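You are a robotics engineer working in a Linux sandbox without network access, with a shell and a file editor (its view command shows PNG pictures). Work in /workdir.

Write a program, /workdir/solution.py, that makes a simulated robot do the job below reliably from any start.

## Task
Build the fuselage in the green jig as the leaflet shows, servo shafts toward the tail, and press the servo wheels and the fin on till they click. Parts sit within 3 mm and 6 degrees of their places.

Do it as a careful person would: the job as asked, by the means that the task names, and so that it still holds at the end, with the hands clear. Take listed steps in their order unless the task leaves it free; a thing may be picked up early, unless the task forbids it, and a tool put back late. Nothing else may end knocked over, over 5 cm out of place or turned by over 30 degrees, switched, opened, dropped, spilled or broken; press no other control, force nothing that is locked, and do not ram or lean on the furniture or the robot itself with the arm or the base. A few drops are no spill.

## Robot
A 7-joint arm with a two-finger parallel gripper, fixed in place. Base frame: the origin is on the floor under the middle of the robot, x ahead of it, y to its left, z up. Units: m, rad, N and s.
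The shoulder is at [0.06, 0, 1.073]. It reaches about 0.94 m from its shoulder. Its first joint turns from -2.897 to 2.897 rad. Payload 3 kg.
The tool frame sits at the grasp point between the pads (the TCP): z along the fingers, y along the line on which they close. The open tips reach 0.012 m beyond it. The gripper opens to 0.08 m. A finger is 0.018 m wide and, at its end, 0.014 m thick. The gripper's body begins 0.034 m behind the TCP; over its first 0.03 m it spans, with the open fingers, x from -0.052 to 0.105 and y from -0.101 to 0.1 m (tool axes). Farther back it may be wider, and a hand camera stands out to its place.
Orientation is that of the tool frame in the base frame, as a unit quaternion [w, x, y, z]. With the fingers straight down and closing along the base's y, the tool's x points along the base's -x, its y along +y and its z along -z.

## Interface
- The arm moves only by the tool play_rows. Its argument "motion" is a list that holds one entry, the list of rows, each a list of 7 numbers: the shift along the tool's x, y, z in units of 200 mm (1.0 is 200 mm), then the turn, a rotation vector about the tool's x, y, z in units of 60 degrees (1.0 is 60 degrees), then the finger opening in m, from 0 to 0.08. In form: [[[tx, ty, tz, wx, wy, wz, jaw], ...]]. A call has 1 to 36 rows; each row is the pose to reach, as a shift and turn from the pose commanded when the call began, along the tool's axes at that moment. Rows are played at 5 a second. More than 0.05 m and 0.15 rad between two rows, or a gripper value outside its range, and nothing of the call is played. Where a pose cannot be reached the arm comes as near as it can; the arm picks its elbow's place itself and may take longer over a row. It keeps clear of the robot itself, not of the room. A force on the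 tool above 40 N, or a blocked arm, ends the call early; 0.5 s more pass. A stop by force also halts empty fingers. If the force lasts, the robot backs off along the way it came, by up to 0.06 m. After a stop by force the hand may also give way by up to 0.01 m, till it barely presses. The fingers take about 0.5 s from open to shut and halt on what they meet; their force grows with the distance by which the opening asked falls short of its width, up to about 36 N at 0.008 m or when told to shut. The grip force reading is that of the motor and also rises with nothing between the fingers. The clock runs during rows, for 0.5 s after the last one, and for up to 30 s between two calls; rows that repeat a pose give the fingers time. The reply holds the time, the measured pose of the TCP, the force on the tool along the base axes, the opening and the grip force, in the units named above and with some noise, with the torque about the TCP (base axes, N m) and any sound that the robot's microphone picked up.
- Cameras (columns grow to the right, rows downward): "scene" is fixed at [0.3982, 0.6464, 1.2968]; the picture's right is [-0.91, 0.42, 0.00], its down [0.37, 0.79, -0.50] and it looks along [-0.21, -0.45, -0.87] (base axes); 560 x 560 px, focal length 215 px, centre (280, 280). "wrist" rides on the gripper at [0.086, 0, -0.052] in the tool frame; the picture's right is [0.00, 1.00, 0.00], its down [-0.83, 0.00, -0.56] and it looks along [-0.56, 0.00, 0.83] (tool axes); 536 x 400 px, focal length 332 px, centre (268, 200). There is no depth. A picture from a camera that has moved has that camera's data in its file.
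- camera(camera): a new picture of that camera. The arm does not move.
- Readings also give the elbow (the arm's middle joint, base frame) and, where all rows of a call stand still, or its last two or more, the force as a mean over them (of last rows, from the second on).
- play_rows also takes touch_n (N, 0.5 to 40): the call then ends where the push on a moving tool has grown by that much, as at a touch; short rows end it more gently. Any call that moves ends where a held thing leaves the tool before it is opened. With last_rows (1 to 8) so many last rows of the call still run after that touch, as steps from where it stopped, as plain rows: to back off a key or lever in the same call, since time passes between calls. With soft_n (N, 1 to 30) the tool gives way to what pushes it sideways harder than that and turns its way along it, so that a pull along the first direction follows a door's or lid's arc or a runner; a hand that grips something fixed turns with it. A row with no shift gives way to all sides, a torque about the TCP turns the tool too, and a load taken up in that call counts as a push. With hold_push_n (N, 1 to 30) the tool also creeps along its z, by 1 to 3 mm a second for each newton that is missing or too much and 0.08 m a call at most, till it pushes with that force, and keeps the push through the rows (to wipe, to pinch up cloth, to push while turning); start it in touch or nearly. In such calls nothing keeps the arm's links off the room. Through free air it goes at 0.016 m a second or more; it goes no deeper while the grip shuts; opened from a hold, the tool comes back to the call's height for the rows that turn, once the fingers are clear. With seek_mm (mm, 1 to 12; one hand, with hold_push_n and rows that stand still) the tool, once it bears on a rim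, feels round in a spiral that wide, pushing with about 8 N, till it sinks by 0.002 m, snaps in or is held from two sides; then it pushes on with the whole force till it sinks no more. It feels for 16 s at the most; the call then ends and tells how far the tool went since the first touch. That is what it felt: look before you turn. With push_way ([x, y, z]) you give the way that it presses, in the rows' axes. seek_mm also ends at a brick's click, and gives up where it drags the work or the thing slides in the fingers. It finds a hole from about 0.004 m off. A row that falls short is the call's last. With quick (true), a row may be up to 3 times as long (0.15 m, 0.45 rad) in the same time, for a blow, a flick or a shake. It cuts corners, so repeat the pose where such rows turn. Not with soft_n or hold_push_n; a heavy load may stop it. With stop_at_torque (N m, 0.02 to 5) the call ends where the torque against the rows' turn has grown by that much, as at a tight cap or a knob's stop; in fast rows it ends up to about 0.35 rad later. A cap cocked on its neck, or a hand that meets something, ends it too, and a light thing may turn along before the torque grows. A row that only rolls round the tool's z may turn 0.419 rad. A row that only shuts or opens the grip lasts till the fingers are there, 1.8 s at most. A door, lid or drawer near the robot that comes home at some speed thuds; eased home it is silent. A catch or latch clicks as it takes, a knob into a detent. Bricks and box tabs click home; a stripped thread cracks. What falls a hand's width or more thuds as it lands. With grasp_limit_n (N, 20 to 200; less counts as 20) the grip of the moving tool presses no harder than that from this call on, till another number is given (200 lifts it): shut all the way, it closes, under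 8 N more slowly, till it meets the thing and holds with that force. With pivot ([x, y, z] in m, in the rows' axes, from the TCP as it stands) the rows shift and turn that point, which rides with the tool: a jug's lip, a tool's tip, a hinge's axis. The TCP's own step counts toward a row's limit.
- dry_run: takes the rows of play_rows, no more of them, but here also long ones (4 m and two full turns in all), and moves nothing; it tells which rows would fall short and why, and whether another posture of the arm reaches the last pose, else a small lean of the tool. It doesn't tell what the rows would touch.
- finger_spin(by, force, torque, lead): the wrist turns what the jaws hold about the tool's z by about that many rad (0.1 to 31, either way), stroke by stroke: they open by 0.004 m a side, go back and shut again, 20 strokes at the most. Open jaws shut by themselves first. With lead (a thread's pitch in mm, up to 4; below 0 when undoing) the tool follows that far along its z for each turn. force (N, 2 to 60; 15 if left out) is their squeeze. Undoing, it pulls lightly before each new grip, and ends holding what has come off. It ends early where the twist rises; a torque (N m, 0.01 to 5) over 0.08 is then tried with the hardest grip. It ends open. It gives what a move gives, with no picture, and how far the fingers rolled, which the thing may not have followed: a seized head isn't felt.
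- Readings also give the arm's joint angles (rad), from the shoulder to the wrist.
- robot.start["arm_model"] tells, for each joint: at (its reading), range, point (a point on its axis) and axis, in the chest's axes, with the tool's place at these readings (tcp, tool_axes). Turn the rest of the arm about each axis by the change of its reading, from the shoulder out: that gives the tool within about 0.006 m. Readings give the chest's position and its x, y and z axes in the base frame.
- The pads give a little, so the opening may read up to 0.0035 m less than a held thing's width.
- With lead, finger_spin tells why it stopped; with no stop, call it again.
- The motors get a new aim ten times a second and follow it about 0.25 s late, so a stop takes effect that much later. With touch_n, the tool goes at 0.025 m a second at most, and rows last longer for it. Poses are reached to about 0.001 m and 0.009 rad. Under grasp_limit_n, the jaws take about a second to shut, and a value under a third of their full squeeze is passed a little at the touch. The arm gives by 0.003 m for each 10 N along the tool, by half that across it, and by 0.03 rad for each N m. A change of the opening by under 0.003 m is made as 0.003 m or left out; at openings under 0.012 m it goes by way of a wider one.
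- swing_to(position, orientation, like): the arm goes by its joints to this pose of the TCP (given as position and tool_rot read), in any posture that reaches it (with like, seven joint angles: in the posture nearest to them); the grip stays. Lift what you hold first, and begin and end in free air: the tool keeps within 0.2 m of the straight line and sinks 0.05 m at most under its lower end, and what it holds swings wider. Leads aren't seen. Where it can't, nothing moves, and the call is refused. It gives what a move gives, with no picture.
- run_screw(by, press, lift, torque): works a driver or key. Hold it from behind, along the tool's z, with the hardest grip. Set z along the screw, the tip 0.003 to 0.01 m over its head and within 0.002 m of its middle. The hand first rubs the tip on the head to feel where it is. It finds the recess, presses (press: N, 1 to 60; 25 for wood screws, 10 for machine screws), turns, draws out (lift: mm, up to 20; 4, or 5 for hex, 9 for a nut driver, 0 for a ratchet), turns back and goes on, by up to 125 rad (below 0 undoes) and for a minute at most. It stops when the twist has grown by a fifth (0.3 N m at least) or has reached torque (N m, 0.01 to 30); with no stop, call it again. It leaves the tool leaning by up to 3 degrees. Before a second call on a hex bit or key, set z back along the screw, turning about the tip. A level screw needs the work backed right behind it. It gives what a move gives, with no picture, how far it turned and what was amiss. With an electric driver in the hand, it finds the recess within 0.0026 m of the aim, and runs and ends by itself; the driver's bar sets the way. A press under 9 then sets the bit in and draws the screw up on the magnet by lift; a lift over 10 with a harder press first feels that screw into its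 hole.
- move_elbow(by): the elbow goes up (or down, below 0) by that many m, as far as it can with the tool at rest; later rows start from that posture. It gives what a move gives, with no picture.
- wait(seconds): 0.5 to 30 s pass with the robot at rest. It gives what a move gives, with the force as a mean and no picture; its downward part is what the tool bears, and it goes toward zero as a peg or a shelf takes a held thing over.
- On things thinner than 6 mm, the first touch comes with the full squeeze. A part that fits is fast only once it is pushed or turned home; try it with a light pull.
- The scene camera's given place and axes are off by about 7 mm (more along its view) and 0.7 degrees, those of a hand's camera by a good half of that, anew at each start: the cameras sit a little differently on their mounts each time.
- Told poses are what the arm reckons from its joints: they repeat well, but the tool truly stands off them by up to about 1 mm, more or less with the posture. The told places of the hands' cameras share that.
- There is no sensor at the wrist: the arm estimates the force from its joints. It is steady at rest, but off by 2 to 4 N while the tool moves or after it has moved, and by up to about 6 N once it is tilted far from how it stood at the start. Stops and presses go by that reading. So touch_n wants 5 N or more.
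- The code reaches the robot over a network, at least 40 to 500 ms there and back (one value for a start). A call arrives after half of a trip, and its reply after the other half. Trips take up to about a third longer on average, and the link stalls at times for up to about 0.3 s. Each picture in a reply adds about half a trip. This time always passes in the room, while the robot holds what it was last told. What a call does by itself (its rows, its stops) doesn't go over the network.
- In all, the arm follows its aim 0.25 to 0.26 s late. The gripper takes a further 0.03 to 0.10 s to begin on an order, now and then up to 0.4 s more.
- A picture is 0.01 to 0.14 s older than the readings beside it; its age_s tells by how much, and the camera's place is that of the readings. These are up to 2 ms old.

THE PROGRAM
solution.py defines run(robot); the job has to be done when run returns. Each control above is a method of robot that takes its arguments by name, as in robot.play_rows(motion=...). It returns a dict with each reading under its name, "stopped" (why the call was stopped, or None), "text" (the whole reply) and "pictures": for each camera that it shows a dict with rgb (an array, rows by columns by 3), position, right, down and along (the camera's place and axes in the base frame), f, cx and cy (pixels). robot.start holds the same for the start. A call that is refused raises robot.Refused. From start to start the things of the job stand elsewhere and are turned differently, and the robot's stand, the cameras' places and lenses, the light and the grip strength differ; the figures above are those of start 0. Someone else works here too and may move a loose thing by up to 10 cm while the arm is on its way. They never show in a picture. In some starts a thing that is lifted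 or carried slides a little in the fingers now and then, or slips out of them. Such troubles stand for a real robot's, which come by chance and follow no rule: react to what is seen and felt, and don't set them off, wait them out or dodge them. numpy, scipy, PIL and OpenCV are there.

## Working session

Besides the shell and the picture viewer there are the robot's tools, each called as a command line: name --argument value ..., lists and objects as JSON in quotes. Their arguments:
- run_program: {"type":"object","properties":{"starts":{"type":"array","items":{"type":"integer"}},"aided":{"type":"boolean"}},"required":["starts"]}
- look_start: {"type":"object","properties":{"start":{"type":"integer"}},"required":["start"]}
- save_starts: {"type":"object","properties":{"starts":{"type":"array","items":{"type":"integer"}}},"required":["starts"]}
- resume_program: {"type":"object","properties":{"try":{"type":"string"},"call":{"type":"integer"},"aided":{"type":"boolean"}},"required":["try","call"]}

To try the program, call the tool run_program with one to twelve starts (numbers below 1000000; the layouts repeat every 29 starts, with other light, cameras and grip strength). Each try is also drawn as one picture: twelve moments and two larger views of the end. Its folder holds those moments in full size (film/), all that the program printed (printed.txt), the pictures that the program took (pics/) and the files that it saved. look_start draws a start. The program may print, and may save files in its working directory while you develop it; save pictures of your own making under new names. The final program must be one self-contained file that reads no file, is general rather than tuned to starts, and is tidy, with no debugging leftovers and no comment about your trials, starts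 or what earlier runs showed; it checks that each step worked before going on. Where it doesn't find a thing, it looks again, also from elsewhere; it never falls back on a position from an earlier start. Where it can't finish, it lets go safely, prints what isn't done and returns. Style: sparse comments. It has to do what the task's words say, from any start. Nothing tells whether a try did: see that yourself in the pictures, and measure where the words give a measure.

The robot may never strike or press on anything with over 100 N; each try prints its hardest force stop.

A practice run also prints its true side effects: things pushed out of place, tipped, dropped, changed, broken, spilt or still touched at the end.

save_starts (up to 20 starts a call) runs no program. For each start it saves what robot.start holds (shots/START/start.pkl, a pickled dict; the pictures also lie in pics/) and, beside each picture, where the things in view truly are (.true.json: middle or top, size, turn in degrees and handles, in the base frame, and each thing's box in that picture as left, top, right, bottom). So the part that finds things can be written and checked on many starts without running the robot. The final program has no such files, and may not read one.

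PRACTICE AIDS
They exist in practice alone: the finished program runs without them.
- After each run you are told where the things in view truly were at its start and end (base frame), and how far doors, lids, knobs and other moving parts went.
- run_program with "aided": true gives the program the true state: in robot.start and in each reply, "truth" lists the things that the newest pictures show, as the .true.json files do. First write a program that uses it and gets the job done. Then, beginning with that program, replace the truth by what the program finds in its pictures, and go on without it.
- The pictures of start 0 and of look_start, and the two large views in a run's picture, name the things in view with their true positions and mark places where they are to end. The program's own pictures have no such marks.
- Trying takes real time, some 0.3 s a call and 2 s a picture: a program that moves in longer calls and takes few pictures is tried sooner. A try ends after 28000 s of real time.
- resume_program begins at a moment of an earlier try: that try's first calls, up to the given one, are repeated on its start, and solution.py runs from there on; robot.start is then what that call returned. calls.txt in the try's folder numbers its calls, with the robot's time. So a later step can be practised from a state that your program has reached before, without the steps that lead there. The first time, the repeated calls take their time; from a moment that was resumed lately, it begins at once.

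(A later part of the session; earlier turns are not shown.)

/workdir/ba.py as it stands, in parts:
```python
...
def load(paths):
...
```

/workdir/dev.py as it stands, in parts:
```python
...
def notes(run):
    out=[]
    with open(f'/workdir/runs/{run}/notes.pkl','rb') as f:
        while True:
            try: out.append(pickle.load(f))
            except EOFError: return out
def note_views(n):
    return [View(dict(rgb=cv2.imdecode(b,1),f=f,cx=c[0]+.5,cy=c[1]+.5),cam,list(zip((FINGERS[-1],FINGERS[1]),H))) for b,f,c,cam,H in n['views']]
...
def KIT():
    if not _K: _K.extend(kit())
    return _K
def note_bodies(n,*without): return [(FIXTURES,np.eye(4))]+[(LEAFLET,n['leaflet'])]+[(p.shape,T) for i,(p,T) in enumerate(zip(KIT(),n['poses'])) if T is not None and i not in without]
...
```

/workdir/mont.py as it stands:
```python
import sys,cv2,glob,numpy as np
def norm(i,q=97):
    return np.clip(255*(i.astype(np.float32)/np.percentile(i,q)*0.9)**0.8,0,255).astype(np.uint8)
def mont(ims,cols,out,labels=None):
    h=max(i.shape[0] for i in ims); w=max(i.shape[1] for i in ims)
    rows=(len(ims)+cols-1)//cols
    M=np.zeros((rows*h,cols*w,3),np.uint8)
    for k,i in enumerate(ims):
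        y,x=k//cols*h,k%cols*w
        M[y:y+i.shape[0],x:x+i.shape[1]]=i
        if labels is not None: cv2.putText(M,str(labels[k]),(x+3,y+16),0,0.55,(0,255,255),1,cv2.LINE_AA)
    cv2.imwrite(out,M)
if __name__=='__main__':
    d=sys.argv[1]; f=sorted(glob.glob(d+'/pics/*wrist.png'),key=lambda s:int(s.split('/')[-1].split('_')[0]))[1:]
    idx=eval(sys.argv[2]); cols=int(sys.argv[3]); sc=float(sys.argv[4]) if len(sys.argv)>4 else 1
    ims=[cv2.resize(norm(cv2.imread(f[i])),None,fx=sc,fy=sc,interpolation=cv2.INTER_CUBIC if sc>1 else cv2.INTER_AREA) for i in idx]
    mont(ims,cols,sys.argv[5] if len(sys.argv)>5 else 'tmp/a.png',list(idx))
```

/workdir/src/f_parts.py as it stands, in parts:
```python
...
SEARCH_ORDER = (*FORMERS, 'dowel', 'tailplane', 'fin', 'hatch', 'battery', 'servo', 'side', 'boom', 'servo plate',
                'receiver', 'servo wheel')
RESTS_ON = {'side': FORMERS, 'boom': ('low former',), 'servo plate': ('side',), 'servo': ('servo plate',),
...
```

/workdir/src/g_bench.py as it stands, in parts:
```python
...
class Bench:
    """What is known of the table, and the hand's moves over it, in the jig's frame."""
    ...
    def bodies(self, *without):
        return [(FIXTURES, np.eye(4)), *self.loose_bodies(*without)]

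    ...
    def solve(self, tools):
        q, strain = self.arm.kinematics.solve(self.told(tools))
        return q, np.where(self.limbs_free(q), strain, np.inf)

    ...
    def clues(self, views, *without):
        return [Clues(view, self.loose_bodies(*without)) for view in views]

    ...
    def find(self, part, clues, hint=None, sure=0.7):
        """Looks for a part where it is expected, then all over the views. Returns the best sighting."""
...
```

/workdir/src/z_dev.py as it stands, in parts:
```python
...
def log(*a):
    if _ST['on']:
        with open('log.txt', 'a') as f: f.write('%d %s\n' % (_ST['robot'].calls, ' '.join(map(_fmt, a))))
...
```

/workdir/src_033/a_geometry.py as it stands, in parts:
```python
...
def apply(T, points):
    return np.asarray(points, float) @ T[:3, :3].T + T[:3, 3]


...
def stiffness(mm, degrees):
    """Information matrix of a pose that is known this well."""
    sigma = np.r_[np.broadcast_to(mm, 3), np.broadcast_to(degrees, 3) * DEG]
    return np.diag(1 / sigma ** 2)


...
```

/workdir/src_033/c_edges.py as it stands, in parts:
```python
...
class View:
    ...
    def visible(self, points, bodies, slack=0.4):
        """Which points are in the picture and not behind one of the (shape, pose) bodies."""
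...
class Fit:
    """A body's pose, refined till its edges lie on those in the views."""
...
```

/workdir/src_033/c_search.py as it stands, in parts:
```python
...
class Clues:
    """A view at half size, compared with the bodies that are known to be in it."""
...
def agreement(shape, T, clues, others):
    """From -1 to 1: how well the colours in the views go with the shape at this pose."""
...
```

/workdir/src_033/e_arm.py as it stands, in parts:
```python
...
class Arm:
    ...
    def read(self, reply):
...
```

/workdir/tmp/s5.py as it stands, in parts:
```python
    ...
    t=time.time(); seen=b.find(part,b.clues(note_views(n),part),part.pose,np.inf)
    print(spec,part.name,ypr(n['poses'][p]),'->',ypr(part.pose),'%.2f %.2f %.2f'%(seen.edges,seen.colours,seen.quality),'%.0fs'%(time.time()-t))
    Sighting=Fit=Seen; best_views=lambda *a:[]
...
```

View /workdir/tmp/a.png

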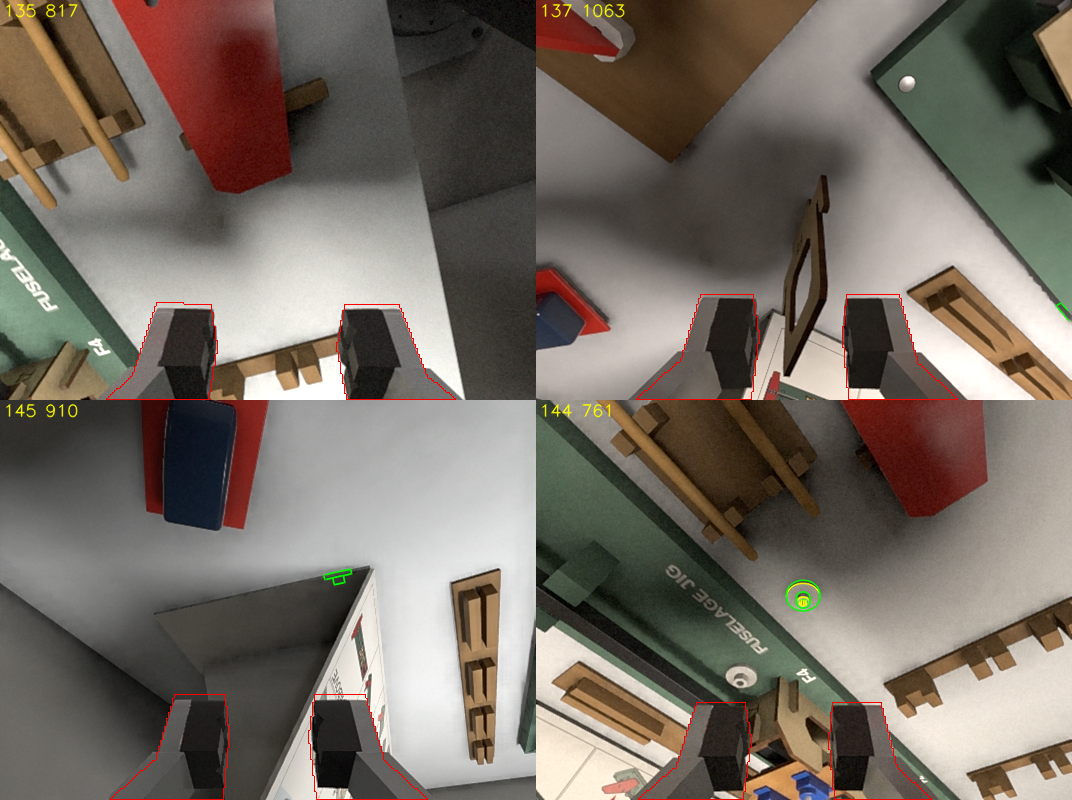

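```bash
cd /workdir; ls runs | sed 's/_start.*//' | uniq -c | tr '\n' ' '; echo; grep -l "DROP servo wheel\|servo wheel slipped" runs/*/log.txt; for r in $(grep -l "DROP servo wheel\|servo wheel slipped" runs/03[0-4]*/log.txt runs/02[5-9]*/log.txt); do echo "== $r"; grep "DROP servo wheel\|wheel slipped\|find servo wheel\|plan servo wheel\|aside servo wheel\|flipped" $r | awk '/DROP|slipped/{on=1} on' | cut -c1-110 | head -60 | awk '{printf "%s\n",$0}' | sed 's/servo wheel//' > /tmp/x; wc -l < /tmp/x; done; sed -n '/WHEEL/,+3p' src/b_models.py | head
```

```text
      1 002       1 004       1 005       1 006       1 007       3 008       3 009      10 010       2 011       4 012       3 013       1 014      12 015      12 016       1 017       1 018       1 019      12 020       1 021       1 022      12 023       1 024       1 025       1 026       1 027       1 028      12 029       1 030      12 031       2 032      12 033       1 034 
runs/020_start64/log.txt
runs/020_start67/log.txt
runs/031_start124/log.txt
runs/031_start125/log.txt
runs/031_start126/log.txt
runs/031_start127/log.txt
runs/031_start128/log.txt
runs/031_start129/log.txt
runs/031_start130/log.txt
runs/031_start131/log.txt
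runs/031_start133/log.txt
runs/031_start134/log.txt
runs/033_start135/log.txt
runs/033_start137/log.txt
runs/033_start139/log.txt
runs/033_start140/log.txt
runs/033_start141/log.txt
runs/033_start144/log.txt
runs/033_start145/log.txt
== runs/031_start124/log.txt
11
== runs/031_start125/log.txt
14
== runs/031_start126/log.txt
13
== runs/031_start127/log.txt
29
== runs/031_start128/log.txt
12
== runs/031_start129/log.txt
46
== runs/031_start130/log.txt
10
== runs/031_start131/log.txt
13
== runs/031_start133/log.txt
37
== runs/031_start134/log.txt
33
== runs/033_start135/log.txt
41
== runs/033_start137/log.txt
29
== runs/033_start139/log.txt
4
== runs/033_start140/log.txt
49
== runs/033_start141/log.txt
13
== runs/033_start144/log.txt
39
== runs/033_start145/log.txt
28
```

```bash
cd /workdir; cat src/f_parts.py
```

```text
# ---------------------------------------------------------------- the parts and their places

PAD = np.array(list(itertools.product(np.arange(-8.5, 9), [0], np.arange(-8.5, 12))))
HALF_TURN = turn(EZ, 180)
FORMERS = ('firewall', 'window former', 'forked former', 'low former')
AGAINST_CRADLE = [shift(410, 0, 16) @ flip @ shift(-29) @ turn(EY, 34) @ shift(-1.5) for flip in (np.eye(4), HALF_TURN)]
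BOXY = ('battery', 'receiver', 'boom', 'servo')
SEARCH_ORDER = (*FORMERS, 'dowel', 'tailplane', 'fin', 'hatch', 'battery', 'servo', 'side', 'boom', 'servo plate',
                'receiver', 'servo wheel')
RESTS_ON = {'side': FORMERS, 'boom': ('low former',), 'servo plate': ('side',), 'servo': ('servo plate',),
            'servo wheel': ('servo',), 'dowel': ('side',), 'tailplane': ('boom',), 'fin': ('boom',)}


class Grip:
    """A way to hold a part: the tool's pose in the part's frame, and the width between the pads."""

    def __init__(self, tool, width, cost):
        self.tool, self.width, self.cost = tool, width, cost


def out_of_sight(shape, tool):
    """The share of a held shape that lies behind the fingers, where the hand's camera misses it."""
    x, _, z = apply(inv(tool), shape.cloud[::20]).T
    return (x + 2.1 * z < -24).mean()


def tool_axes(across, down):
    return pose(axes=np.array([np.cross(across, down), across, down]).T)


def rated(shape, tools, width, cost):
    """Grips for those tool poses whose pads both meet the shape, either way round. Much contact is cheap."""
    tools = np.array(tools)
    touching = [shape.contains(place_all(tools, PAD + side * (width / 2 - 0.7) * EY).reshape(-1, 3)) for side in (-1, 1)]
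    areas = (touching[0] & touching[1]).reshape(len(tools), -1).sum(1)
    wider = shape.contains(place_all(tools, finger_points(width + 1)[::2]).reshape(-1, 3)).reshape(len(tools), -1).any(1)
    levers = np.linalg.norm(tools[:, :3, 3] - shape.middle, axis=1)
    return [Grip(tool @ flip, width, cost + 0.6 * math.log(1 + 100 / area) + lever / 80 + out_of_sight(shape, tool @ flip))
            for tool, area, lever in zip(tools, areas * ~wider, levers) if area > 2 for flip in (np.eye(4), HALF_TURN)]


def grips(shape, across, width, spots, backs=(0,), pitches=range(-60, 61, 10), cost=0.0):
    """Grips that shut across an axis, aimed at the spots and drawn back from them."""
    return rated(shape, [shift(*spot) @ tool_axes(across, EX if across[2] else -EZ) @ turn(EY, pitch) @ shift(z=-back)
                         for spot in spots for pitch in pitches for back in backs], width, cost)


def low_grips(shape, across, width, spots, downs=(-EZ,), pitches=range(-50, 51, 10), cost=0.0):
    """Grips whose fingertips, at the spots, just clear what the shape lies on."""
    tools = []
    for down, spot, pitch, clearance in itertools.product(downs, spots, pitches, (0.6, 1.6)):
        tool = shift(*spot) @ tool_axes(across, down) @ turn(EY, pitch) @ shift(z=-TIP)
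        lowest = apply(tool, [(-9, 0, TIP), (9, 0, TIP)])
        lowest = lowest[lowest @ down > (lowest @ down).max() - 0.01].mean(0)
        tools.append(shift(*spot - lowest + down * ((shape.corners @ down).max() - clearance - down @ spot)) @ tool)
    return rated(shape, tools, width, cost)


class Part:
    """One piece of the kit. It goes home along a straight line of the given length.

    Twins are the turns that leave it the same, stands the racks and slots that hold it up, faces its ways to lie.
    """

    def __init__(self, name, shape, holds, goal, travel, twins=(), stands=(), clicks=False, axis=None, faces=()):
        self.name, self.shape, self.grips, self.goal, self.travel = name, shape, tuple(holds), goal, travel
        self.twins = [np.eye(4), *twins]
        self.stands, self.clicks, self.axis = stands, clicks, axis
        self.faces = [np.eye(4)] * (name not in FORMERS) + list(faces)
        self.rests_on, self.labelled = RESTS_ON.get(name, ()), name in ('battery', 'receiver')
        self.size = (shape.high - shape.low).max()
        self.pose, self.prior, self.placed, self.clicked, self.dropped = None, None, False, False, False
        self.doubted = np.zeros(3)

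    def cloud(self, T=None):
        return apply(self.pose if T is None else T, self.shape.cloud)

    def marks(self, T):
        return self.cloud(T)[::len(self.shape.cloud) // 16]

    def way(self, grip):
        """The direction in which it goes home. A dowel goes sideways, held by its end and under the camera."""
        if self.axis != 1:
            return -EZ
        way = -np.sign(grip.tool[1, 3]) * EY
        return way if abs(grip.tool[1, 3]) > 42 and way @ grip.tool[:3, 0] > 0 and way @ grip.tool[:3, 2] > -0.1 else None

    def tidy(self, T):
        """Of the poses that look the same as T, the one that is turned most like the goal."""
        if self.axis is not None:
            axis = T[:3, self.axis]
            x = unit(np.cross(axis, EZ) + 0.03 * np.cross(axis, np.cross(EX, axis)) * (self.axis == 2))
            T = pose(T[:3, 3], np.array([x, axis, np.cross(x, axis)] if self.axis == 1 else [x, np.cross(axis, x), axis]).T)
        return max((T @ twin for twin in self.twins), key=lambda other: np.trace(other) + 3 * other[2, 2])

    def error(self):
        """How far the part is from its goal, in mm and degrees."""
        distance = np.linalg.norm(apply(self.pose, self.shape.middle) - apply(self.goal, self.shape.middle))
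        if self.axis is None:
            return distance, apart(self.goal, self.pose)[1]
        return distance, math.acos(np.clip(self.pose[self.axis, self.axis], -1, 1)) / DEG

    def flat(self):
        """Whether it lies on the table as a thin sheet."""
        return apply(self.pose, self.shape.corners)[:, 2].max() < 5.5

    def threaded(self):
        """Whether it is a dowel that sticks in a hole."""
        near = np.abs(self.cloud() - self.goal[:3, 3]) < (6, 33, 6)
        return self.axis == 1 and near.all(1).any()

    def core(self):
        """Points a little way inside it."""
        picks = slice(0, None, 1 + len(self.shape.skin) // 400)
        return apply(self.pose, self.shape.skin[picks] - 1.3 * self.shape.skin_normal[picks])

    def seated(self):
        """Whether it sits in its place, though maybe not yet true."""
        x, y, z = np.abs(apply(self.pose, self.shape.middle) - apply(self.goal, self.shape.middle))
        if self.axis == 1:
            return x < 5 and y < 18 and z < 6 and self.error()[1] < 8
        return self.clicked or x < 5 and y < 5 and z < 1.2 + self.clicks and self.error()[1] < 5

    def within(self, mm, degrees):
        return self.pose is not None and (np.array(self.error()) < (mm, degrees)).all()


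def kit():
    """The parts in the leaflet's order."""
    all_round, slight = range(-180, 180, 10), range(-30, 31, 10)
    on_side, on_end = [turn(EX, 90), turn(EX, -90)], [turn(EY, 90), turn(EY, -90)]
    parts = []
    for name, shape, goal in (('battery', Shape(battery()), shift(45, 0, 35)),
                              ('receiver', Shape(receiver(), 1.5), shift(135, 0, 40))):
        length, width, _ = 2 * shape.high
        holds = grips(shape, EX, length, [(0, 0, 0)], range(0, 25, 3), all_round, length / 200)
        holds += grips(shape, EY, width, [(0, 0, 0)], range(0, 37, 3), all_round, width / 200)
        parts.append(Part(name, shape, holds, goal, 9, [HALF_TURN], faces=[*on_side, *on_end, turn(EX, 180)]))
    for name, prisms, x, rack in zip(FORMERS, formers(), SLOTS, (97, 321, -15, 209)):
        shape = Shape(prisms)
        top = shape.high[2]
        holds = grips(shape, EX, 3, [(0, y, top - depth) for y in (-22, 0, 22) for depth in (4, 8, 14, 20)], pitches=slight)
        holds += grips(shape, EY, 58.4, [(0, 0, top - 8)], (0, 4, 8), cost=3)
        holds += grips(shape, EX, 3, [(0, 0, top / 2)], range(14, 45, 6), range(-180, 180, 20), 3)
        holds += low_grips(shape, EY, 58.4, [(0, 0, max(top - 18, 40))], (EX, -EX), range(-55, 56, 5), 3)
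        holds += low_grips(shape, EY, 58.4, [(0, 0, 47.5)], (EX, -EX), (0,), 3)
        holds += low_grips(shape, EY, 36, [(0, 0, 2)], (EX, -EX), (0,), 3.5)
        holds += low_grips(shape, EZ, top - 12, [(0, y, top / 2 + 6) for y in (-29, 29)], (EX, -EX), (-15, 0, 15), 3)
        stands = [shift(rack, 105, 4) @ turn(EZ, 90)]
        stands += [shift(later, 0, 5) for later in SLOTS[2:]] if name == 'window former' else AGAINST_CRADLE
        parts.append(Part(name, shape, holds, shift(x, 0, 5), 11, [HALF_TURN], stands, faces=on_end))
    shape = Shape(side())
    holds = grips(shape, EY, 3, [(x, 0, z) for x in (-20, 0, 20) for z in (52, 58)], pitches=slight)
    holds += grips(shape, EY, 3, [(x, 0, 39) for x in (-120, -95, -70, 65, 120)], pitches=range(-40, 41, 10))
    holds += low_grips(shape, EX, 34, [(45, 0, 23.5)], (EY, -EY), (-50, -45, -40, 40, 45, 50), 3)
    holds += low_grips(shape, EZ, 45, [(x, 0, 22.5) for x in (-100, -70)], (EY, -EY), (-15, 0, 15), 3)
    holds += low_grips(shape, EZ, 66, [(x, 0, 33) for x in (-20, 0, 20)], (EY, -EY), slight, 3)
    parts += [Part('side', shape, holds, shift(135, y, 16), 25, faces=on_side) for y in (31, -31)]
    shape = Shape(boom())
    holds = grips(shape, EY, 10, [(x, 0, 0) for x in range(-130, 100, 15)], (0, 3, 6, 8, 10), range(-40, 41, 10))
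    holds += grips(shape, EZ, 10, [(x, 0, 0) for x in range(-130, 100, 45)], (3, 8), all_round, 2)
    holds += grips(shape, EY, 10, [(x, 0, 0) for x in range(-130, 100, 45)], (3, 8), range(150, 211, 15), 2)
    holds += grips(shape, EX, 14, [(-60, 0, 0)], (18, 19, 20), all_round, 2)
    parts.append(Part('boom', shape, holds, shift(330, 0, 43), 18, stands=[shift(115, -98, 25)], faces=on_side))
    shape = Shape(servo_plate(), 1.5)
    holds = grips(shape, EX, 52, [(0, y, 0) for y in (-12, 0, 12)], (4, 7, 9), range(-30, 31, 5))
    holds += low_grips(shape, EX, 52, [(0, y, 0) for y in (-20, -10, 0, 10, 20)], pitches=range(-45, 46, 5))
    holds += grips(shape, EY, 73, [(0, 0, 0)], (4, 7, 9), range(-30, 31, 5), 1)
    holds += low_grips(shape, EY, 73, [(0, 0, 0)], pitches=range(-45, 46, 5), cost=1)
    holds += grips(shape, EZ, 3, [(0, 0, 0)], (18, 24, 30), range(-180, 180, 15), 3)
    parts.append(Part('servo plate', shape, holds, shift(225, 0, 60.5), 7, [HALF_TURN, turn(EX, 180), turn(EY, 180)]))
    shape = Shape(servo(), 1.2)
    holds = grips(shape, EX, 22.8, [(0, 0, 5)], (9.7, 11), range(-40, 41, 10))
    holds += grips(shape, EY, 11.8, [(0, 0, 3), (0, 0, -5)], (0, 5, 10, 13), all_round, 0.7)
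    holds += grips(shape, EX, 32, [(0, 0, 1)], (0, 3, 6, 9), all_round, 0.7)
    holds += low_grips(shape, EX, 32, [(0, 0, z) for z in (-2, 1, 4)], (EY, -EY), range(-55, 56, 5), 0.7)
    parts += [Part('servo', shape, holds, shift(225, y, 62), 16, faces=on_side) for y in (17, -17)]
    shape = Shape(wheel(), 1.2)
    holds = grips(shape, EX, 21, [(0, 0, 7.2)], (4, 6, 8, 10), range(-70, 71, 10))
    holds += grips(shape, EX, 21, [(0, 0, 7.2)], (5, 9), [*range(-130, -79, 10), *range(80, 131, 10)], 1)
    holds += low_grips(shape, EX, 21, [(0, 0, 7.2)], (EZ,), range(-50, 51, 5), 1)
    holds = [Grip(turn(EZ, a) @ g.tool, g.width, g.cost) for g in holds for a in range(0, 180, 30)]
    parts += [Part('servo wheel', shape, holds, shift(230.5, y, 74), 4, [turn(EZ, a) for a in range(30, 360, 30)],
                   clicks=True, axis=2, faces=[turn(EX, a) for a in (41, 90, 180)]) for y in (17, -17)]
    shape = Shape(dowel())
    holds = grips(shape, EX, 6, [(0, y, 0) for y in (-46, -44, 44, 46)], (1, 3), range(-20, 21, 10))
    holds += low_grips(shape, EX, 6, [(0, y, 0) for y in (-40, -12, 0, 12, 40)], pitches=slight)
    parts += [Part('dowel', shape, holds, shift(135 + x, 0, 72), 83, [HALF_TURN], [shift(410, y, 19) @ turn(EZ, 90)],
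                   axis=1) for x, y in zip(DOWEL_HOLES, (-80, -120))]
    shape = Shape(hatch())
    holds = grips(shape, EY, 36, [(x, 0, 12) for x in (0, 8, 16, 24)], (6, 8, 10, 13), range(-50, 51, 10))
    holds += grips(shape, EY, 65, [(x, 0, 1.5) for x in (-25, 0, 25)], (6, 9, 11), range(-50, 51, 10), 1)
    holds += grips(shape, EY, 65, [(x, 0, 1.5) for x in (-30, 0, 30)], (5, 9), range(60, 301, 10), 2)
    holds += grips(shape, EX, 72, [(0, y, -2.5) for y in (-24, 0, 24)], (10, 12, 14), range(120, 241, 10), 2)
    parts.append(Part('hatch', shape, holds, shift(39.3, 0, 61), 5, faces=[turn(EY, 110), turn(EY, 180)]))
    shape = Shape(tailplane())
    holds = grips(shape, EX, 58, [(0, y, 0) for y in (-8, 0, 8)], (4, 6, 8, 10), range(-45, 46, 5))
    holds += low_grips(shape, EX, 58, [(0, 0, 0)], pitches=range(-45, 46, 5))
    parts.append(Part('tailplane', shape, holds, shift(465, 0, 53), 13, [turn(EX, 180)],
                      [shift(410, -185, 14) @ turn(EZ, 90)]))
    shape = Shape(fin())
    holds = grips(shape, EY, 4, [(x, 0, z) for x in (8, 15) for z in (53, 60)], pitches=slight)
    root = Shape([box('red', -24, 29.5, -3, 3, 6, 16)])
    holds += grips(root, EX, 53.5, [(2.75, y, 11) for y in (-4, -2, 0, 2, 4)], (7, 9), range(-140, 141, 5), 2)
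    parts.append(Part('fin', shape, holds, shift(465, 0, 55), 9, stands=[shift(600, 115, 4)], clicks=True,
                      faces=[turn(EX, 94), turn(EX, -94)]))
    return parts
```

```bash
cd /workdir; cat > tmp/w9.py <<'E'
exec(open('/workdir/dev.py').read())
import re
out=[]
for f in sorted(glob.glob('runs/03[13]_*/log.txt')):
    r=f.split('/')[1]; L=open(f).read().split('\n')
    drops=[int(l.split()[0]) for l in L if 'wheel slipped' in l and 'TROUBLE' in l]
    if not drops: continue
    N=[n for n in notes(r) if n['part'] in (12,13) and n['call']>drops[0]-1 and n['label'] in('inspect','wide','stock','pre-grasp','moved')]
    s=[]
    ev=[(c,'|S') for c in drops]
    for n in N:
        T=n['poses'][n['part']]
        m=apply(T,[0,0,4.5]) if T is not None else np.zeros(3)
        ev.append((n['call'],'%s%d:%d,%d,%d/%d'%(n['label'][0]+('' if n['part']==12 else "'"),n['call'],*m,np.degrees(np.arccos(T[2,2])) if T is not None else 0)))
    print(r[-3:],' '.join(e for _,e in sorted(ev,key=lambda e:e[0])))
    pickle.dump(N,open('tmp/wheel_%s.pkl'%r[-3:],'wb'))
E
python3 tmp/w9.py; grep -n "def wheel" -A5 src/b_models.py
```

```text
124 |S i784:326,-41,20/0 p789:326,-41,20/0 i'822:632,-111,15/10 p'829:632,-111,15/9 |S i'853:314,-18,22/42 i'862:314,-18,22/43 i'870:314,-17,22/43
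125 |S i652:605,-93,13/118 i659:501,-176,11/125 i665:404,-61,7/50 i674:404,-61,6/50 i681:404,-62,7/51 i688:404,-61,7/51 i'696:631,-136,8/0 p'701:631,-136,8/0 |S i'722:249,-22,66/0 p'726:249,-22,66/0
126 |S i782:567,-76,3/0 i789:567,-76,3/1 i798:567,-76,2/1 i805:567,-76,3/1 i'813:613,-90,8/0 p'819:613,-90,8/0 |S i'841:348,-51,20/0 p'846:348,-51,20/0
127 |S i657:339,-41,20/0 p662:339,-41,20/0 i'698:629,-56,8/0 p'703:629,-56,8/0 |S i'723:221,85,4/0 w'734:557,-17,19/111 i'741:351,106,24/90 w'741:328,-81,0/2 i'747:328,-81,-1/2 s'787:328,-81,-1/0 i'795:328,-81,-1/2 i'803:87,-59,9/117 i'810:144,125,8/0 w'819:573,-44,14/89 i'826:636,98,14/90 i'833:637,221,4/0 w'833:328,-81,0/2 i'841:328,-81,4/179 p'846:328,-81,4/179 i'872:100,-199,4/179 p'878:100,-199,4/179 i'906:145,-186,10/95 p'912:145,-186,10/96 i'978:-20,-196,5/44 p'984:-20,-196,6/43
128 |S i660:311,-28,20/0 p666:311,-28,20/0 i'702:570,-121,13/64 p'708:570,-121,13/65 |S i'730:329,-3,15/2 i'737:329,-3,14/5 i'746:329,-3,14/7 i'753:329,-3,15/0
89:def wheel():
90-    return [Prism('white', 'z', 5.5, 9, circle(0, 0, 10.55, 28), faint_foot=True),
91-            Prism('white', 'z', 0, 5.5, circle(0, 0, 4.2, 14), [circle(0, 0, 2.3, 10)])]
92-
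93-
94-def dowel():Traceback (most recent call last):
  File "/workdir/tmp/w9.py", line 14, in <module>
    ev.append((n['call'],'%s%d:%d,%d,%d/%d'%(n['label'][0]+('' if n['part']==12 else "'"),n['call'],*m,np.degrees(np.arccos(T[2,2])) if T is not None else 0)))
                         ~~~~~~~~~~~~~~~~~~^~~~~~~~~~~~~~~~~~~~~~~~~~~~~~~~~~~~~~~~~~~~~~~~~~~~~~~~~~~~~~~~~~~~~~~~~~~~~~~~~~~~~~~~~~~~~~~~~~~~~~~~~~~~~~~~~~
ValueError: cannot convert float NaN to integer
```

```bash
cd /workdir; sed -i 's/np.arccos(T\[2,2\])/np.arccos(np.clip(T[2,2],-1,1))/' tmp/w9.py; python3 tmp/w9.py | tail -n +6
```

```text
129 |S i824:297,-23,14/2 i831:296,-23,14/5 i840:297,-23,14/5 i847:297,-24,15/3 i'855:620,-21,8/0 p'860:620,-21,8/0 |S i'882:332,-38,15/92 w'891:333,-35,10/101 i'898:389,-152,21/68 w'898:326,-35,9/106 i'905:327,-35,8/105 s'944:0,0,0/0 w'944:327,-34,8/108 i'952:77,25,23/0 w'952:326,-35,8/103 i'959:404,-160,17/103 i'968:326,-36,12/47 w'968:326,-36,11/61 i'976:326,-35,9/63 s'1013:0,0,0/0 w'1013:325,-34,8/108 i'1019:392,-158,12/116 i'1028:391,-165,8/86 w'1028:326,-33,9/113 i'1042:327,-44,20/45 i'1051:356,-71,8/176 i'1058:395,-162,9/97 i'1071:356,-74,4/0 w'1082:326,-33,9/117 i'1089:328,-37,11/103 w'1089:13,70,4/0 i'1096:30,176,6/32 i'1104:60,54,10/102 s'1143:0,0,0/0 w'1143:324,-38,15/58 i'1149:324,-38,13/69 w'1149:326,-37,26/90 i'1157:324,-37,26/90 w'1157:326,-33,9/112
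130 |S i776:331,-40,20/0 p781:331,-40,20/0 i'816:587,-102,10/42 p'823:587,-102,10/41 |S i'845:313,-35,20/0 p'850:313,-35,20/0
131 |S i612:402,-55,18/2 w621:410,-63,2/19 i627:410,-63,2/20 i634:409,-62,4/0 i'642:627,-53,8/0 p'647:627,-53,8/0 |S i'668:418,-39,20/0 i'675:419,-39,20/0 p'680:418,-39,20/0
133 |S i751:321,-157,10/59 w761:81,13,12/91 i768:1,126,12/129 w768:326,-35,7/102 i774:375,-61,11/115 i783:375,-61,11/117 i790:374,-61,11/115 i797:375,-61,11/115 i'806:580,-79,8/0 p'811:580,-79,8/0 |S i'832:325,-171,6/119 w'842:326,-35,8/104 i'849:21,70,4/0 w'849:48,52,20/0 i'858:48,52,20/0 s'896:0,0,0/0 w'896:330,-34,8/110 i'904:323,-39,15/94 w'904:333,-33,8/111 i'911:316,-175,12/60 w'911:325,-33,9/112 i'919:322,-37,26/90 s'956:0,0,0/0 w'956:333,-34,8/110 i'963:45,61,4/0 w'963:326,-36,8/69 i'969:348,-79,4/0 i'977:348,-78,4/0 i'1036:348,-78,4/0 p'1042:348,-78,4/0
134 |S i744:406,-61,7/21 i753:406,-61,6/20 i760:406,-61,7/20 i'768:589,-36,8/0 p'775:589,-36,8/0 |S i'797:299,-44,20/0 p'802:299,-44,20/0
135 |S i703:547,-71,8/0 p709:547,-71,8/0 i'747:633,-102,13/66 p'754:633,-102,13/66 |S i'775:293,-38,20/179 p'782:293,-38,20/179 i'811:324,-175,11/152 i'817:415,-58,10/90 w'826:99,-213,10/90 i'832:240,-94,9/105 i'841:96,-211,4/34 i'848:-144,-36,11/116 i'855:-215,-163,10/90 w'855:99,-213,10/90 i'863:129,-61,19/122 i'869:-149,-7,12/115 s'908:0,0,0/0 w'908:99,-213,10/90 i'916:18,-61,13/73 i'925:-172,55,9/118 i'935:-32,-7,23/92 i'945:-83,131,4/0 w'957:322,-38,26/89 i'965:239,166,8/28 i'973:525,168,11/117 i'981:374,316,4/142 i'988:389,213,10/123 w'988:-216,157,10/90 i'993:-207,352,11/133 s'1033:0,0,0/0 w'1033:-215,-78,10/90 s'1074:0,0,0/0 w'1074:100,-212,10/89 i'1082:99,-214,10/98 p'1087:98,-214,10/98 i'1113:-51,-197,4/35 p'1118:-51,-198,5/36 |S
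137 |S i966:316,-28,20/0 p972:316,-28,20/0 i'1010:573,-147,12/64 p'1015:573,-147,12/64 |S i'1039:600,-8,14/90 i'1046:478,110,10/90 w'1057:479,114,10/89 i'1063:277,51,9/86 i'1071:128,-189,12/116 i'1077:79,-141,4/0 w'1077:80,-141,4/0 i'1084:269,-109,8/104 i'1090:85,-89,11/103 i'1097:-130,3,16/118 i'1106:-34,13,12/87 s'1144:0,0,0/0 w'1144:-209,124,10/89 s'1186:0,0,0/0 w'1186:396,368,10/90 i'1194:426,218,15/114 w'1194:518,-258,10/89 i'1203:573,-193,4/0 i'1209:573,-193,4/0 p'1214:573,-193,4/0
139 |S i'884:322,-35,20/0 p'889:322,-35,20/0
140 |S i1328:453,-40,20/0 i1335:453,-40,20/0 p1340:453,-40,20/0 i'1374:636,-89,8/0 p'1379:636,-88,8/0 |S i'1399:339,-172,6/46 w'1410:92,-111,4/0 i'1417:128,-70,4/0 w'1417:98,-105,4/0 i'1423:152,139,4/0 s'1461:0,0,0/0 w'1461:-54,360,4/0 w'1461:331,-37,10/94 i'1468:352,-167,7/35 w'1468:-51,325,4/0 s'1506:0,0,0/0 w'1506:-215,-178,10/90 i'1512:-212,-34,5/54 w'1512:-226,219,4/0 i'1516:-130,225,4/0 w'1516:-209,-240,10/89 i'1529:-214,146,6/46 s'1573:-16,164,10/89 i'1581:-16,164,10/91 i'1588:13,52,9/97 i'1597:-212,167,6/160 w'1608:302,52,10/90 i'1617:339,-89,11/165 i'1626:348,-96,4/179 w'1626:348,-96,4/179 i'1633:541,-24,14/89 s'1671:0,0,0/0 w'1671:349,-96,4/179 i'1677:348,-96,4/179 w'1677:348,-96,4/179 i'1686:348,-96,4/179 w'1686:348,-96,4/179 i'1693:598,-43,17/117 i'1701:675,86,4/0 s'1739:0,0,0/0 w'1739:348,-96,4/179
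141 |S i'766:307,-133,4/179 i'773:306,-133,4/179 m'779:306,-133,4/179 i'790:307,-133,4/179 p'796:307,-133,4/179 |S i'818:126,-185,4/179 p'826:126,-185,4/179 i'850:112,-215,4/179 m'856:112,-215,4/179
144 |S i675:302,-19,20/179 i682:302,-19,20/179 p688:302,-19,20/179 i703:298,-12,20/179 i711:298,-11,20/179 i'720:587,-38,8/0 p'725:587,-38,8/0 |S i'745:316,-79,4/179 w'754:316,-79,4/179 i'761:316,-79,4/179 m'766:316,-79,4/179 i'777:316,-79,4/179 p'782:316,-79,4/179 i'806:-95,-184,4/179 w'817:-95,-184,4/179 i'825:-95,-184,4/179 p'831:-95,-184,4/179 i'858:-116,-10,11/116 i'864:-100,86,4/0 w'874:-102,86,4/0 i'882:-119,151,10/90 w'882:350,-105,10/106 i'890:589,-13,14/90 s'929:0,0,0/0 w'929:99,-199,10/96 i'937:99,-199,10/97 p'943:99,-199,10/97
145 |S i885:361,83,9/107 i892:420,248,11/82 w903:427,259,14/84 i910:419,204,7/132 i917:415,215,10/49 w917:436,351,4/0 i923:423,200,9/122 s965:623,-115,13/65 i974:622,-115,13/67 p980:623,-115,13/67 i1019:229,14,78/1 p1026:229,14,78/0 i1045:230,17,78/1 i'1054:433,-61,7/51 p'1059:434,-61,7/51 |S i'1081:390,-22,22/42 i'1088:391,-21,22/43 p'1093:391,-22,22/42 i'1119:-88,83,11/116 i'1127:-210,-79,9/63 w'1139:-17,-198,4/0 i'1146:-17,-198,4/0 p'1154:-17,-197,4/0
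```

```bash
cd /workdir; cat > tmp/w10.py <<'E'
exec(open('/workdir/dev.py').read())
TR={'127':[(720,846,(328,-81,4))],'133':[(830,1042,(348,-78,4))],'135':[(800,1087,(98,-214,10)),(1100,1118,(-51,-198,5))],'137':[(1030,1214,(573,-193,4))],
    '140':[(1390,1800,(348,-96,4))],'141':[(760,796,(307,-133,4)),(810,826,(126,-185,4)),(840,860,(112,-215,4))],
    '144':[(740,782,(316,-79,4)),(800,831,(-95,-184,4)),(850,943,(99,-199,10))],'145':[(880,980,(622,-115,13)),(1050,1059,(434,-61,7)),(1110,1154,(-17,-198,4))],
    '125':[(650,690,(404,-61,7))],'131':[(610,640,(409,-62,4))],'134':[(740,761,(406,-61,7))],'126':[(780,806,(567,-76,3))],'124':[(780,790,(326,-41,20)),(850,871,(314,-18,22))]}
def cases():
    for r,eps in TR.items():
        for n in pickle.load(open('/workdir/tmp/wheel_%s.pkl'%r,'rb')):
            t=[p for a,b,p in eps if a<=n['call']<=b]
            if t: yield r,n,np.array(t[0],float)
def support(fit):
    got,full=0,0; per=[]
    for t in fit.traces:
        N=t.normal[:,:,None]*t.normal[:,None,:]
        A=(N*(t.weight*t.fit)[:,None,None]).sum(0); B=(N*t.weight[:,None,None]).sum(0)+2*np.eye(2)
        per.append(np.linalg.eigvals(np.linalg.solve(B,A)).real.min())
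    return per
if __name__=='__main__':
  rows=[]
  for r,n,t in cases():
    if n['label'] not in('inspect','pre-grasp','moved'): continue
    i=n['part']; T=n['poses'][i]; sh=KIT()[i].shape; V=note_views(n); O=note_bodies(n,i)
    cl=[Clues(v,O[1:]) for v in V]
    f=Fit(sh,T,V,O,stiffness(0.5,2),(2.5,))
    col=agreement(sh,f.pose,cl,O); ok=np.linalg.norm(apply(T,[0,0,4.5])-t)<8
    rows.append((not ok,r,n['label'][0],n['call'],f.score*f.samples/(f.samples+5),col,f.samples,support(f) if f.samples else []))
  for x in sorted(rows): print('F' if x[0] else 'T',*x[1:4],'%.2f %.2f %d'%x[4:7],' '.join('%.2f'%p for p in x[7]))
E
python3 tmp/w10.py | paste - - | column -t -s$'\t'
```

```text
bash: column: command not found
```

```bash
cd /workdir; python3 tmp/w10.py > tmp/o.txt; paste -d'|' - - - < tmp/o.txt
```

```text
T 124 i 784 0.76 0.96 101 0.68 0.70|T 124 i 853 0.74 0.91 120 0.51 0.72|T 124 i 862 0.71 0.95 111 0.71 0.61
T 124 i 870 0.72 0.94 124 0.65 0.61|T 124 p 789 0.75 0.96 51 0.74|T 125 i 665 0.61 0.19 98 0.18 0.25
T 125 i 674 0.56 0.19 105 0.45 0.34|T 125 i 681 0.56 0.15 109 0.45 0.25|T 125 i 688 0.57 0.14 113 0.49 0.32
T 126 i 782 0.81 0.87 100 0.77 0.79|T 126 i 789 0.79 0.90 101 0.71 0.78|T 126 i 798 0.81 0.91 101 0.69 0.80
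T 126 i 805 0.78 0.89 101 0.69 0.80|T 127 i 747 0.50 0.06 101 0.36 0.48|T 127 i 795 0.54 -0.01 101 0.40 0.56
T 127 i 841 0.48 0.15 178 0.37 0.46|T 127 p 846 0.37 -0.07 85 0.32|T 131 i 627 0.54 0.31 100 0.42 0.61
T 131 i 634 0.41 0.24 96 0.16 0.45|T 133 i 969 0.53 0.01 101 0.68 0.29|T 133 i 977 0.70 0.05 101 0.66 0.64
T 133 i 1036 0.71 -0.02 101 0.68 0.67|T 133 p 1042 0.67 -0.06 51 0.66|T 134 i 744 0.76 0.29 93 0.58 0.80
T 134 i 753 0.72 0.34 104 0.40 0.82|T 134 i 760 0.78 0.38 90 0.70 0.77|T 135 i 841 0.60 0.23 50 0.60
T 135 i 1082 0.42 0.12 118 0.28 0.28|T 135 i 1113 0.54 0.15 92 0.33 0.65|T 135 p 1087 0.41 0.16 83 0.38
T 135 p 1118 0.59 -0.07 50 0.56|T 137 i 1203 0.70 0.40 93 0.54 0.62|T 137 i 1209 0.74 0.06 100 0.67 0.73
T 137 p 1214 0.73 0.32 51 0.74|T 140 i 1626 0.30 0.06 177 0.19 0.30|T 140 i 1677 0.34 0.12 181 0.32 0.28
T 140 i 1686 0.32 0.19 179 0.30 0.28|T 141 i 766 0.47 0.02 137 0.37 0.50|T 141 i 773 0.53 0.03 179 0.48 0.45
T 141 i 790 0.52 0.01 182 0.47 0.44|T 141 i 818 0.51 -0.02 179 0.46 0.41|T 141 i 850 0.47 0.14 183 0.34 0.50
T 141 m 779 0.36 -0.11 40 0.33|T 141 m 856 0.36 -0.17 40 0.34|T 141 p 796 0.36 -0.11 40 0.34
T 141 p 826 0.41 0.08 82 0.30|T 144 i 745 0.36 0.02 172 0.31 0.30|T 144 i 761 0.45 0.07 178 0.37 0.34
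T 144 i 777 0.43 0.08 184 0.38 0.33|T 144 i 806 0.37 0.04 182 0.31 0.32|T 144 i 825 0.36 0.15 181 0.26 0.37
T 144 i 937 0.57 0.13 108 0.46 0.25|T 144 m 766 0.38 -0.07 87 0.33|T 144 p 782 0.37 -0.10 87 0.34
T 144 p 831 0.42 -0.03 59 0.35|T 144 p 943 0.44 -0.05 74 0.33|T 145 i 974 0.74 0.91 100 0.69 0.69
T 145 i 1054 0.46 0.19 99 0.23 0.38|T 145 i 1146 0.55 0.15 102 0.29 0.67|T 145 p 980 0.76 0.58 40 0.74
T 145 p 1059 0.63 0.64 36 0.53|T 145 p 1154 0.54 0.14 52 0.52|F 125 i 652 0.35 0.87 28 0.02
F 125 i 659 0.44 0.19 49 0.02|F 127 i 723 0.01 0.08 1 0.00|F 127 i 741 0.18 0.73 12 0.02
F 127 i 803 0.45 0.19 34 0.03|F 127 i 810 0.28 0.13 10 0.07|F 127 i 826 0.37 0.74 17 0.03
F 127 i 833 0.06 0.32 50 0.05|F 131 i 612 0.05 -0.57 101 0.01 0.03|F 133 i 832 0.42 0.15 39 0.07
F 133 i 849 0.00 0.00 0 |F 133 i 858 0.07 -0.46 93 0.04 0.02|F 133 i 904 0.36 0.40 51 0.22 0.22
F 133 i 911 0.26 0.00 48 0.01|F 133 i 919 0.29 0.23 97 0.23 0.19|F 133 i 963 0.00 0.00 0 
F 135 i 811 0.49 0.16 24 0.25|F 135 i 817 0.13 0.84 27 0.03|F 135 i 832 0.55 0.20 14 0.05
F 135 i 848 0.55 0.16 23 0.00|F 135 i 855 0.17 0.29 87 0.04 0.03|F 135 i 863 0.31 0.56 21 0.03
F 135 i 869 0.46 -0.15 15 0.01|F 135 i 916 0.44 0.44 12 0.11|F 135 i 925 0.49 0.05 33 0.03
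F 135 i 935 0.50 0.73 14 0.03|F 135 i 945 0.12 0.29 50 0.04|F 135 i 965 0.45 0.04 48 0.04
F 135 i 973 0.46 0.07 28 0.02|F 135 i 981 0.48 0.26 31 0.03|F 135 i 988 0.31 0.19 91 0.03 0.02
F 135 i 993 0.34 0.26 50 0.05|F 137 i 1039 0.40 0.80 29 0.16|F 137 i 1046 0.26 0.01 45 0.09
F 137 i 1063 0.55 0.17 28 0.00 0.01|F 137 i 1071 0.48 0.14 30 0.00|F 137 i 1077 0.03 0.29 96 0.00 0.03
F 137 i 1084 0.56 0.25 19 0.00|F 137 i 1090 0.53 0.05 21 0.00|F 137 i 1097 0.46 0.06 17 0.00
F 137 i 1106 0.32 -0.03 77 0.00 0.00|F 137 i 1194 0.30 0.24 109 0.01 0.02|F 140 i 1399 0.12 0.03 40 0.00
F 140 i 1417 0.09 0.30 66 0.02 0.00|F 140 i 1423 0.05 0.61 1 0.02|F 140 i 1468 0.28 0.09 15 0.12
F 140 i 1512 0.25 0.26 104 0.01 0.00|F 140 i 1516 0.05 0.31 55 0.02|F 140 i 1529 0.23 0.28 36 0.00
F 140 i 1581 0.78 0.00 21 0.00|F 140 i 1588 0.53 0.19 25 0.00|F 140 i 1597 0.30 0.27 51 0.02
F 140 i 1617 0.52 0.05 20 0.36|F 140 i 1633 0.18 0.65 12 0.02|F 140 i 1693 0.24 0.79 31 0.00
F 140 i 1701 0.14 0.28 48 0.03 0.01|F 144 i 858 0.46 -0.03 31 0.00|F 144 i 864 0.07 0.31 94 0.04 0.04
F 144 i 882 0.06 0.28 114 0.04 0.04|F 144 i 890 0.23 0.69 27 0.05|F 145 i 885 0.40 0.69 29 0.03
F 145 i 892 0.16 0.28 60 0.04|F 145 i 910 0.38 0.28 90 0.01 0.00|F 145 i 917 0.06 0.31 93 0.01 0.03
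F 145 i 923 0.27 0.17 115 0.03 0.00|F 145 i 1119 0.55 0.18 25 0.00|F 145 i 1127 0.17 0.29 114 0.01 0.01
```

```bash
cd /workdir; sed -n '/^class Shape/,/^def /p' src/a_geometry.py | head -60; cat ed.py; cp -r src src_034
```

```text
class Shape:
    """A rigid set of prisms, with sample points on its edges and faces."""

    def __init__(self, prisms, gap=2.0):
        self.prisms = prisms
        owner = np.concatenate([[k] * 3 * len(p.a) for k, p in enumerate(prisms)])
        edges = np.vstack([p.edges() for p in prisms])
        length = np.linalg.norm(edges[:, 1] - edges[:, 0], axis=1)
        count = np.maximum(1, np.round(length / gap)).astype(int)
        self.edge = np.repeat(np.arange(len(edges)), count)
        self.part_way = np.concatenate([(np.arange(n) + 0.5) / n for n in count])
        a, b, self.n1, self.n2 = edges[self.edge].transpose(1, 0, 2)
        self.points = a + self.part_way[:, None] * (b - a)
        self.tangent = unit(b - a)
        self.length = length[self.edge]
        faint = np.concatenate([np.repeat([p.faint_foot, False, False], len(p.a)) for p in prisms])
        self.share = (length / count / gap * np.where(faint, 0.15, 1))[self.edge]
        self.radius = np.array([p.radius for p in prisms])[owner[self.edge]]
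        self.paint = np.array([p.paint for p in prisms])[owner[self.edge]]
        self.bend = (self.n1 * self.n2).sum(1)
        self.corners = edges[:, 0]
        self.low, self.high = self.corners.min(0), self.corners.max(0)
        self.middle = (self.low + self.high) / 2
        faces = [p.surface(gap * 1.25) for p in prisms]
        skin, normal = (np.vstack(column) for column in zip(*faces))
        paint = np.concatenate([np.where(f[1] @ p.axes[:, 2], p.paint, p.side_paint) for p, f in zip(prisms, faces)])
        bare = ~self.contains(skin + 0.1 * normal)
        self.skin, self.skin_normal, self.skin_paint = skin[bare], normal[bare], paint[bare]
        self.cloud = np.vstack([self.skin, self.points[self.bend < 0.9]])

    def centre(self):
        grid = np.stack(np.meshgrid(*np.linspace(self.low, self.high, 61)[1::2].T), -1).reshape(-1, 3)
        return grid[self.contains(grid)].mean(0)

    def contains(self, points):
        return np.any([p.contains(points) for p in self.prisms], 0)
def edit(p,*pairs):
    p='/workdir/src/'+p; s=open(p).read()
    for a,b in pairs:
        assert a in s,(p,a)
        s=s.replace(a,b)
    open(p,'w').write(s)
def between(p,a,b,new):
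    p='/workdir/src/'+p; s=open(p).read(); i=s.index(a); j=s.index(b,i) if b else len(s)
    open(p,'w').write(s[:i]+new+s[j:])
```

```bash
cd /workdir; cat > tmp/w11.py <<'E'
import sys; A=sys.argv[1:]; __name__='x'
exec(open('/workdir/tmp/w10.py').read())
k=0; res=[]
for r,n,t in cases():
    if n['label'] not in('wide','stock') or not n['views']: continue
    k+=1
    if k%2!=int(A[0]): continue
    i=n['part']; V=note_views(n)
    b=Bench.__new__(Bench); b.parts=KIT(); b.held=None; b.leaflet=n['leaflet']
    for p,T in zip(b.parts,n['poses']): p.pose=T
    part=b.parts[i]; O=b.bodies(part)
    vis=sum(v.visible(np.array([t+(0,0,3)]),O)[0] for v in V)
    t0=time.time(); s=b.find(part,b.clues(V,part))
    m=apply(s.pose,[0,0,4.5]); ok=np.linalg.norm(m-t)<10
    print('OK ' if ok else '-- ',r,n['label'],n['call'],'vis',vis,t,m.round(),'%.2f %.2f %.2f'%(s.edges,s.colours,s.quality),s.found,'%.0fs'%(time.time()-t0),flush=True)
E
export OMP_NUM_THREADS=1 PYTHONWARNINGS=ignore; (python3 tmp/w11.py 0 > tmp/o0.txt & python3 tmp/w11.py 1 > tmp/o1.txt; wait); sort -k2,2 -k4,4n tmp/o0.txt tmp/o1.txt
```

```text
--  127 wide 734 vis 3 [328. -81.   4.] [  89. -142.   13.] 0.48 0.09 0.51 True 1s
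OK  127 stock 787 vis 8 [328. -81.   4.] [328. -82.   4.] 0.55 -0.07 0.52 True 3s
--  127 wide 819 vis 3 [328. -81.   4.] [  65. -190.    9.] 0.55 0.20 0.62 True 1s
OK  131 wide 621 vis 3 [409. -62.   4.] [410. -61.  12.] 0.44 0.13 0.48 True 2s
--  133 wide 842 vis 3 [348. -78.   4.] [327. -37.   7.] 0.64 0.78 0.27 False 2s
--  133 stock 896 vis 7 [348. -78.   4.] [-197.  280.    5.] 0.23 0.30 0.34 False 3s
--  133 stock 956 vis 4 [348. -78.   4.] [-216.   66.   10.] 0.19 0.28 0.30 False 3s
--  135 wide 826 vis 3 [  98. -214.   10.] [325. -57.  13.] 0.41 0.69 0.68 True 1s
--  135 stock 908 vis 3 [  98. -214.   10.] [-209.  -44.   10.] 0.26 0.21 0.33 False 3s
--  135 wide 957 vis 2 [  98. -214.   10.] [-74. 249.  11.] 0.54 0.14 0.59 True 1s
--  135 stock 1033 vis 3 [  98. -214.   10.] [383. 240.  23.] 0.25 0.26 0.36 False 3s
--  135 stock 1074 vis 3 [  98. -214.   10.] [632. 455.   5.] 0.14 0.21 0.22 False 3s
OK  135 wide 1074 vis 3 [  98. -214.   10.] [ 100. -212.   10.] 0.37 0.05 0.39 False 3s
--  137 wide 1057 vis 3 [ 573. -193.    4.] [357. -30.  20.] 0.14 0.70 0.42 False 2s
--  137 stock 1144 vis 2 [ 573. -193.    4.] [-19. 232.  10.] 0.18 0.26 0.29 False 3s
--  137 stock 1186 vis 2 [ 573. -193.    4.] [393. 362.  10.] 0.24 0.32 0.37 False 2s
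--  137 wide 1186 vis 2 [ 573. -193.    4.] [393. 367.  10.] 0.21 0.33 0.34 False 3s
--  140 wide 1410 vis 3 [348. -96.   4.] [  92. -112.    5.] 0.45 -0.44 0.27 False 2s
--  140 stock 1461 vis 5 [348. -96.   4.] [331. -34.   9.] 0.64 0.74 0.23 False 3s
--  140 stock 1506 vis 5 [348. -96.   4.] [-211.  103.   10.] 0.31 0.28 0.42 True 3s
--  140 stock 1573 vis 4 [348. -96.   4.] [-24. 174.  10.] 0.27 0.19 0.34 False 2s
--  140 wide 1608 vis 0 [348. -96.   4.] [233.  53.  10.] 0.57 0.38 0.55 True 1s
--  140 stock 1671 vis 5 [348. -96.   4.] [-216. -107.   10.] 0.18 0.27 0.29 False 3s
--  140 stock 1739 vis 5 [348. -96.   4.] [385. 238.   8.] 0.18 0.25 0.26 False 3s
--  144 wide 754 vis 3 [316. -79.   4.] [  79. -123.   10.] 0.47 0.02 0.47 True 1s
--  144 wide 817 vis 3 [ -95. -184.    4.] [-211.  -66.    7.] 0.23 0.24 0.33 False 2s
--  144 wide 874 vis 3 [  99. -199.   10.] [ 349. -106.   12.] 0.54 0.20 0.62 True 1s
OK  144 stock 929 vis 3 [  99. -199.   10.] [  97. -205.   10.] 0.34 0.02 0.34 False 3s
--  145 wide 903 vis 0 [ 622. -115.   13.] [423. 229.  11.] 0.38 0.32 0.50 True 1s
OK  145 stock 965 vis 4 [ 622. -115.   13.] [ 623. -116.   13.] 0.74 0.88 1.09 True 2s
--  145 wide 1139 vis 3 [ -17. -198.    4.] [-136.   92.   11.] 0.62 0.12 0.67 True 1s
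```

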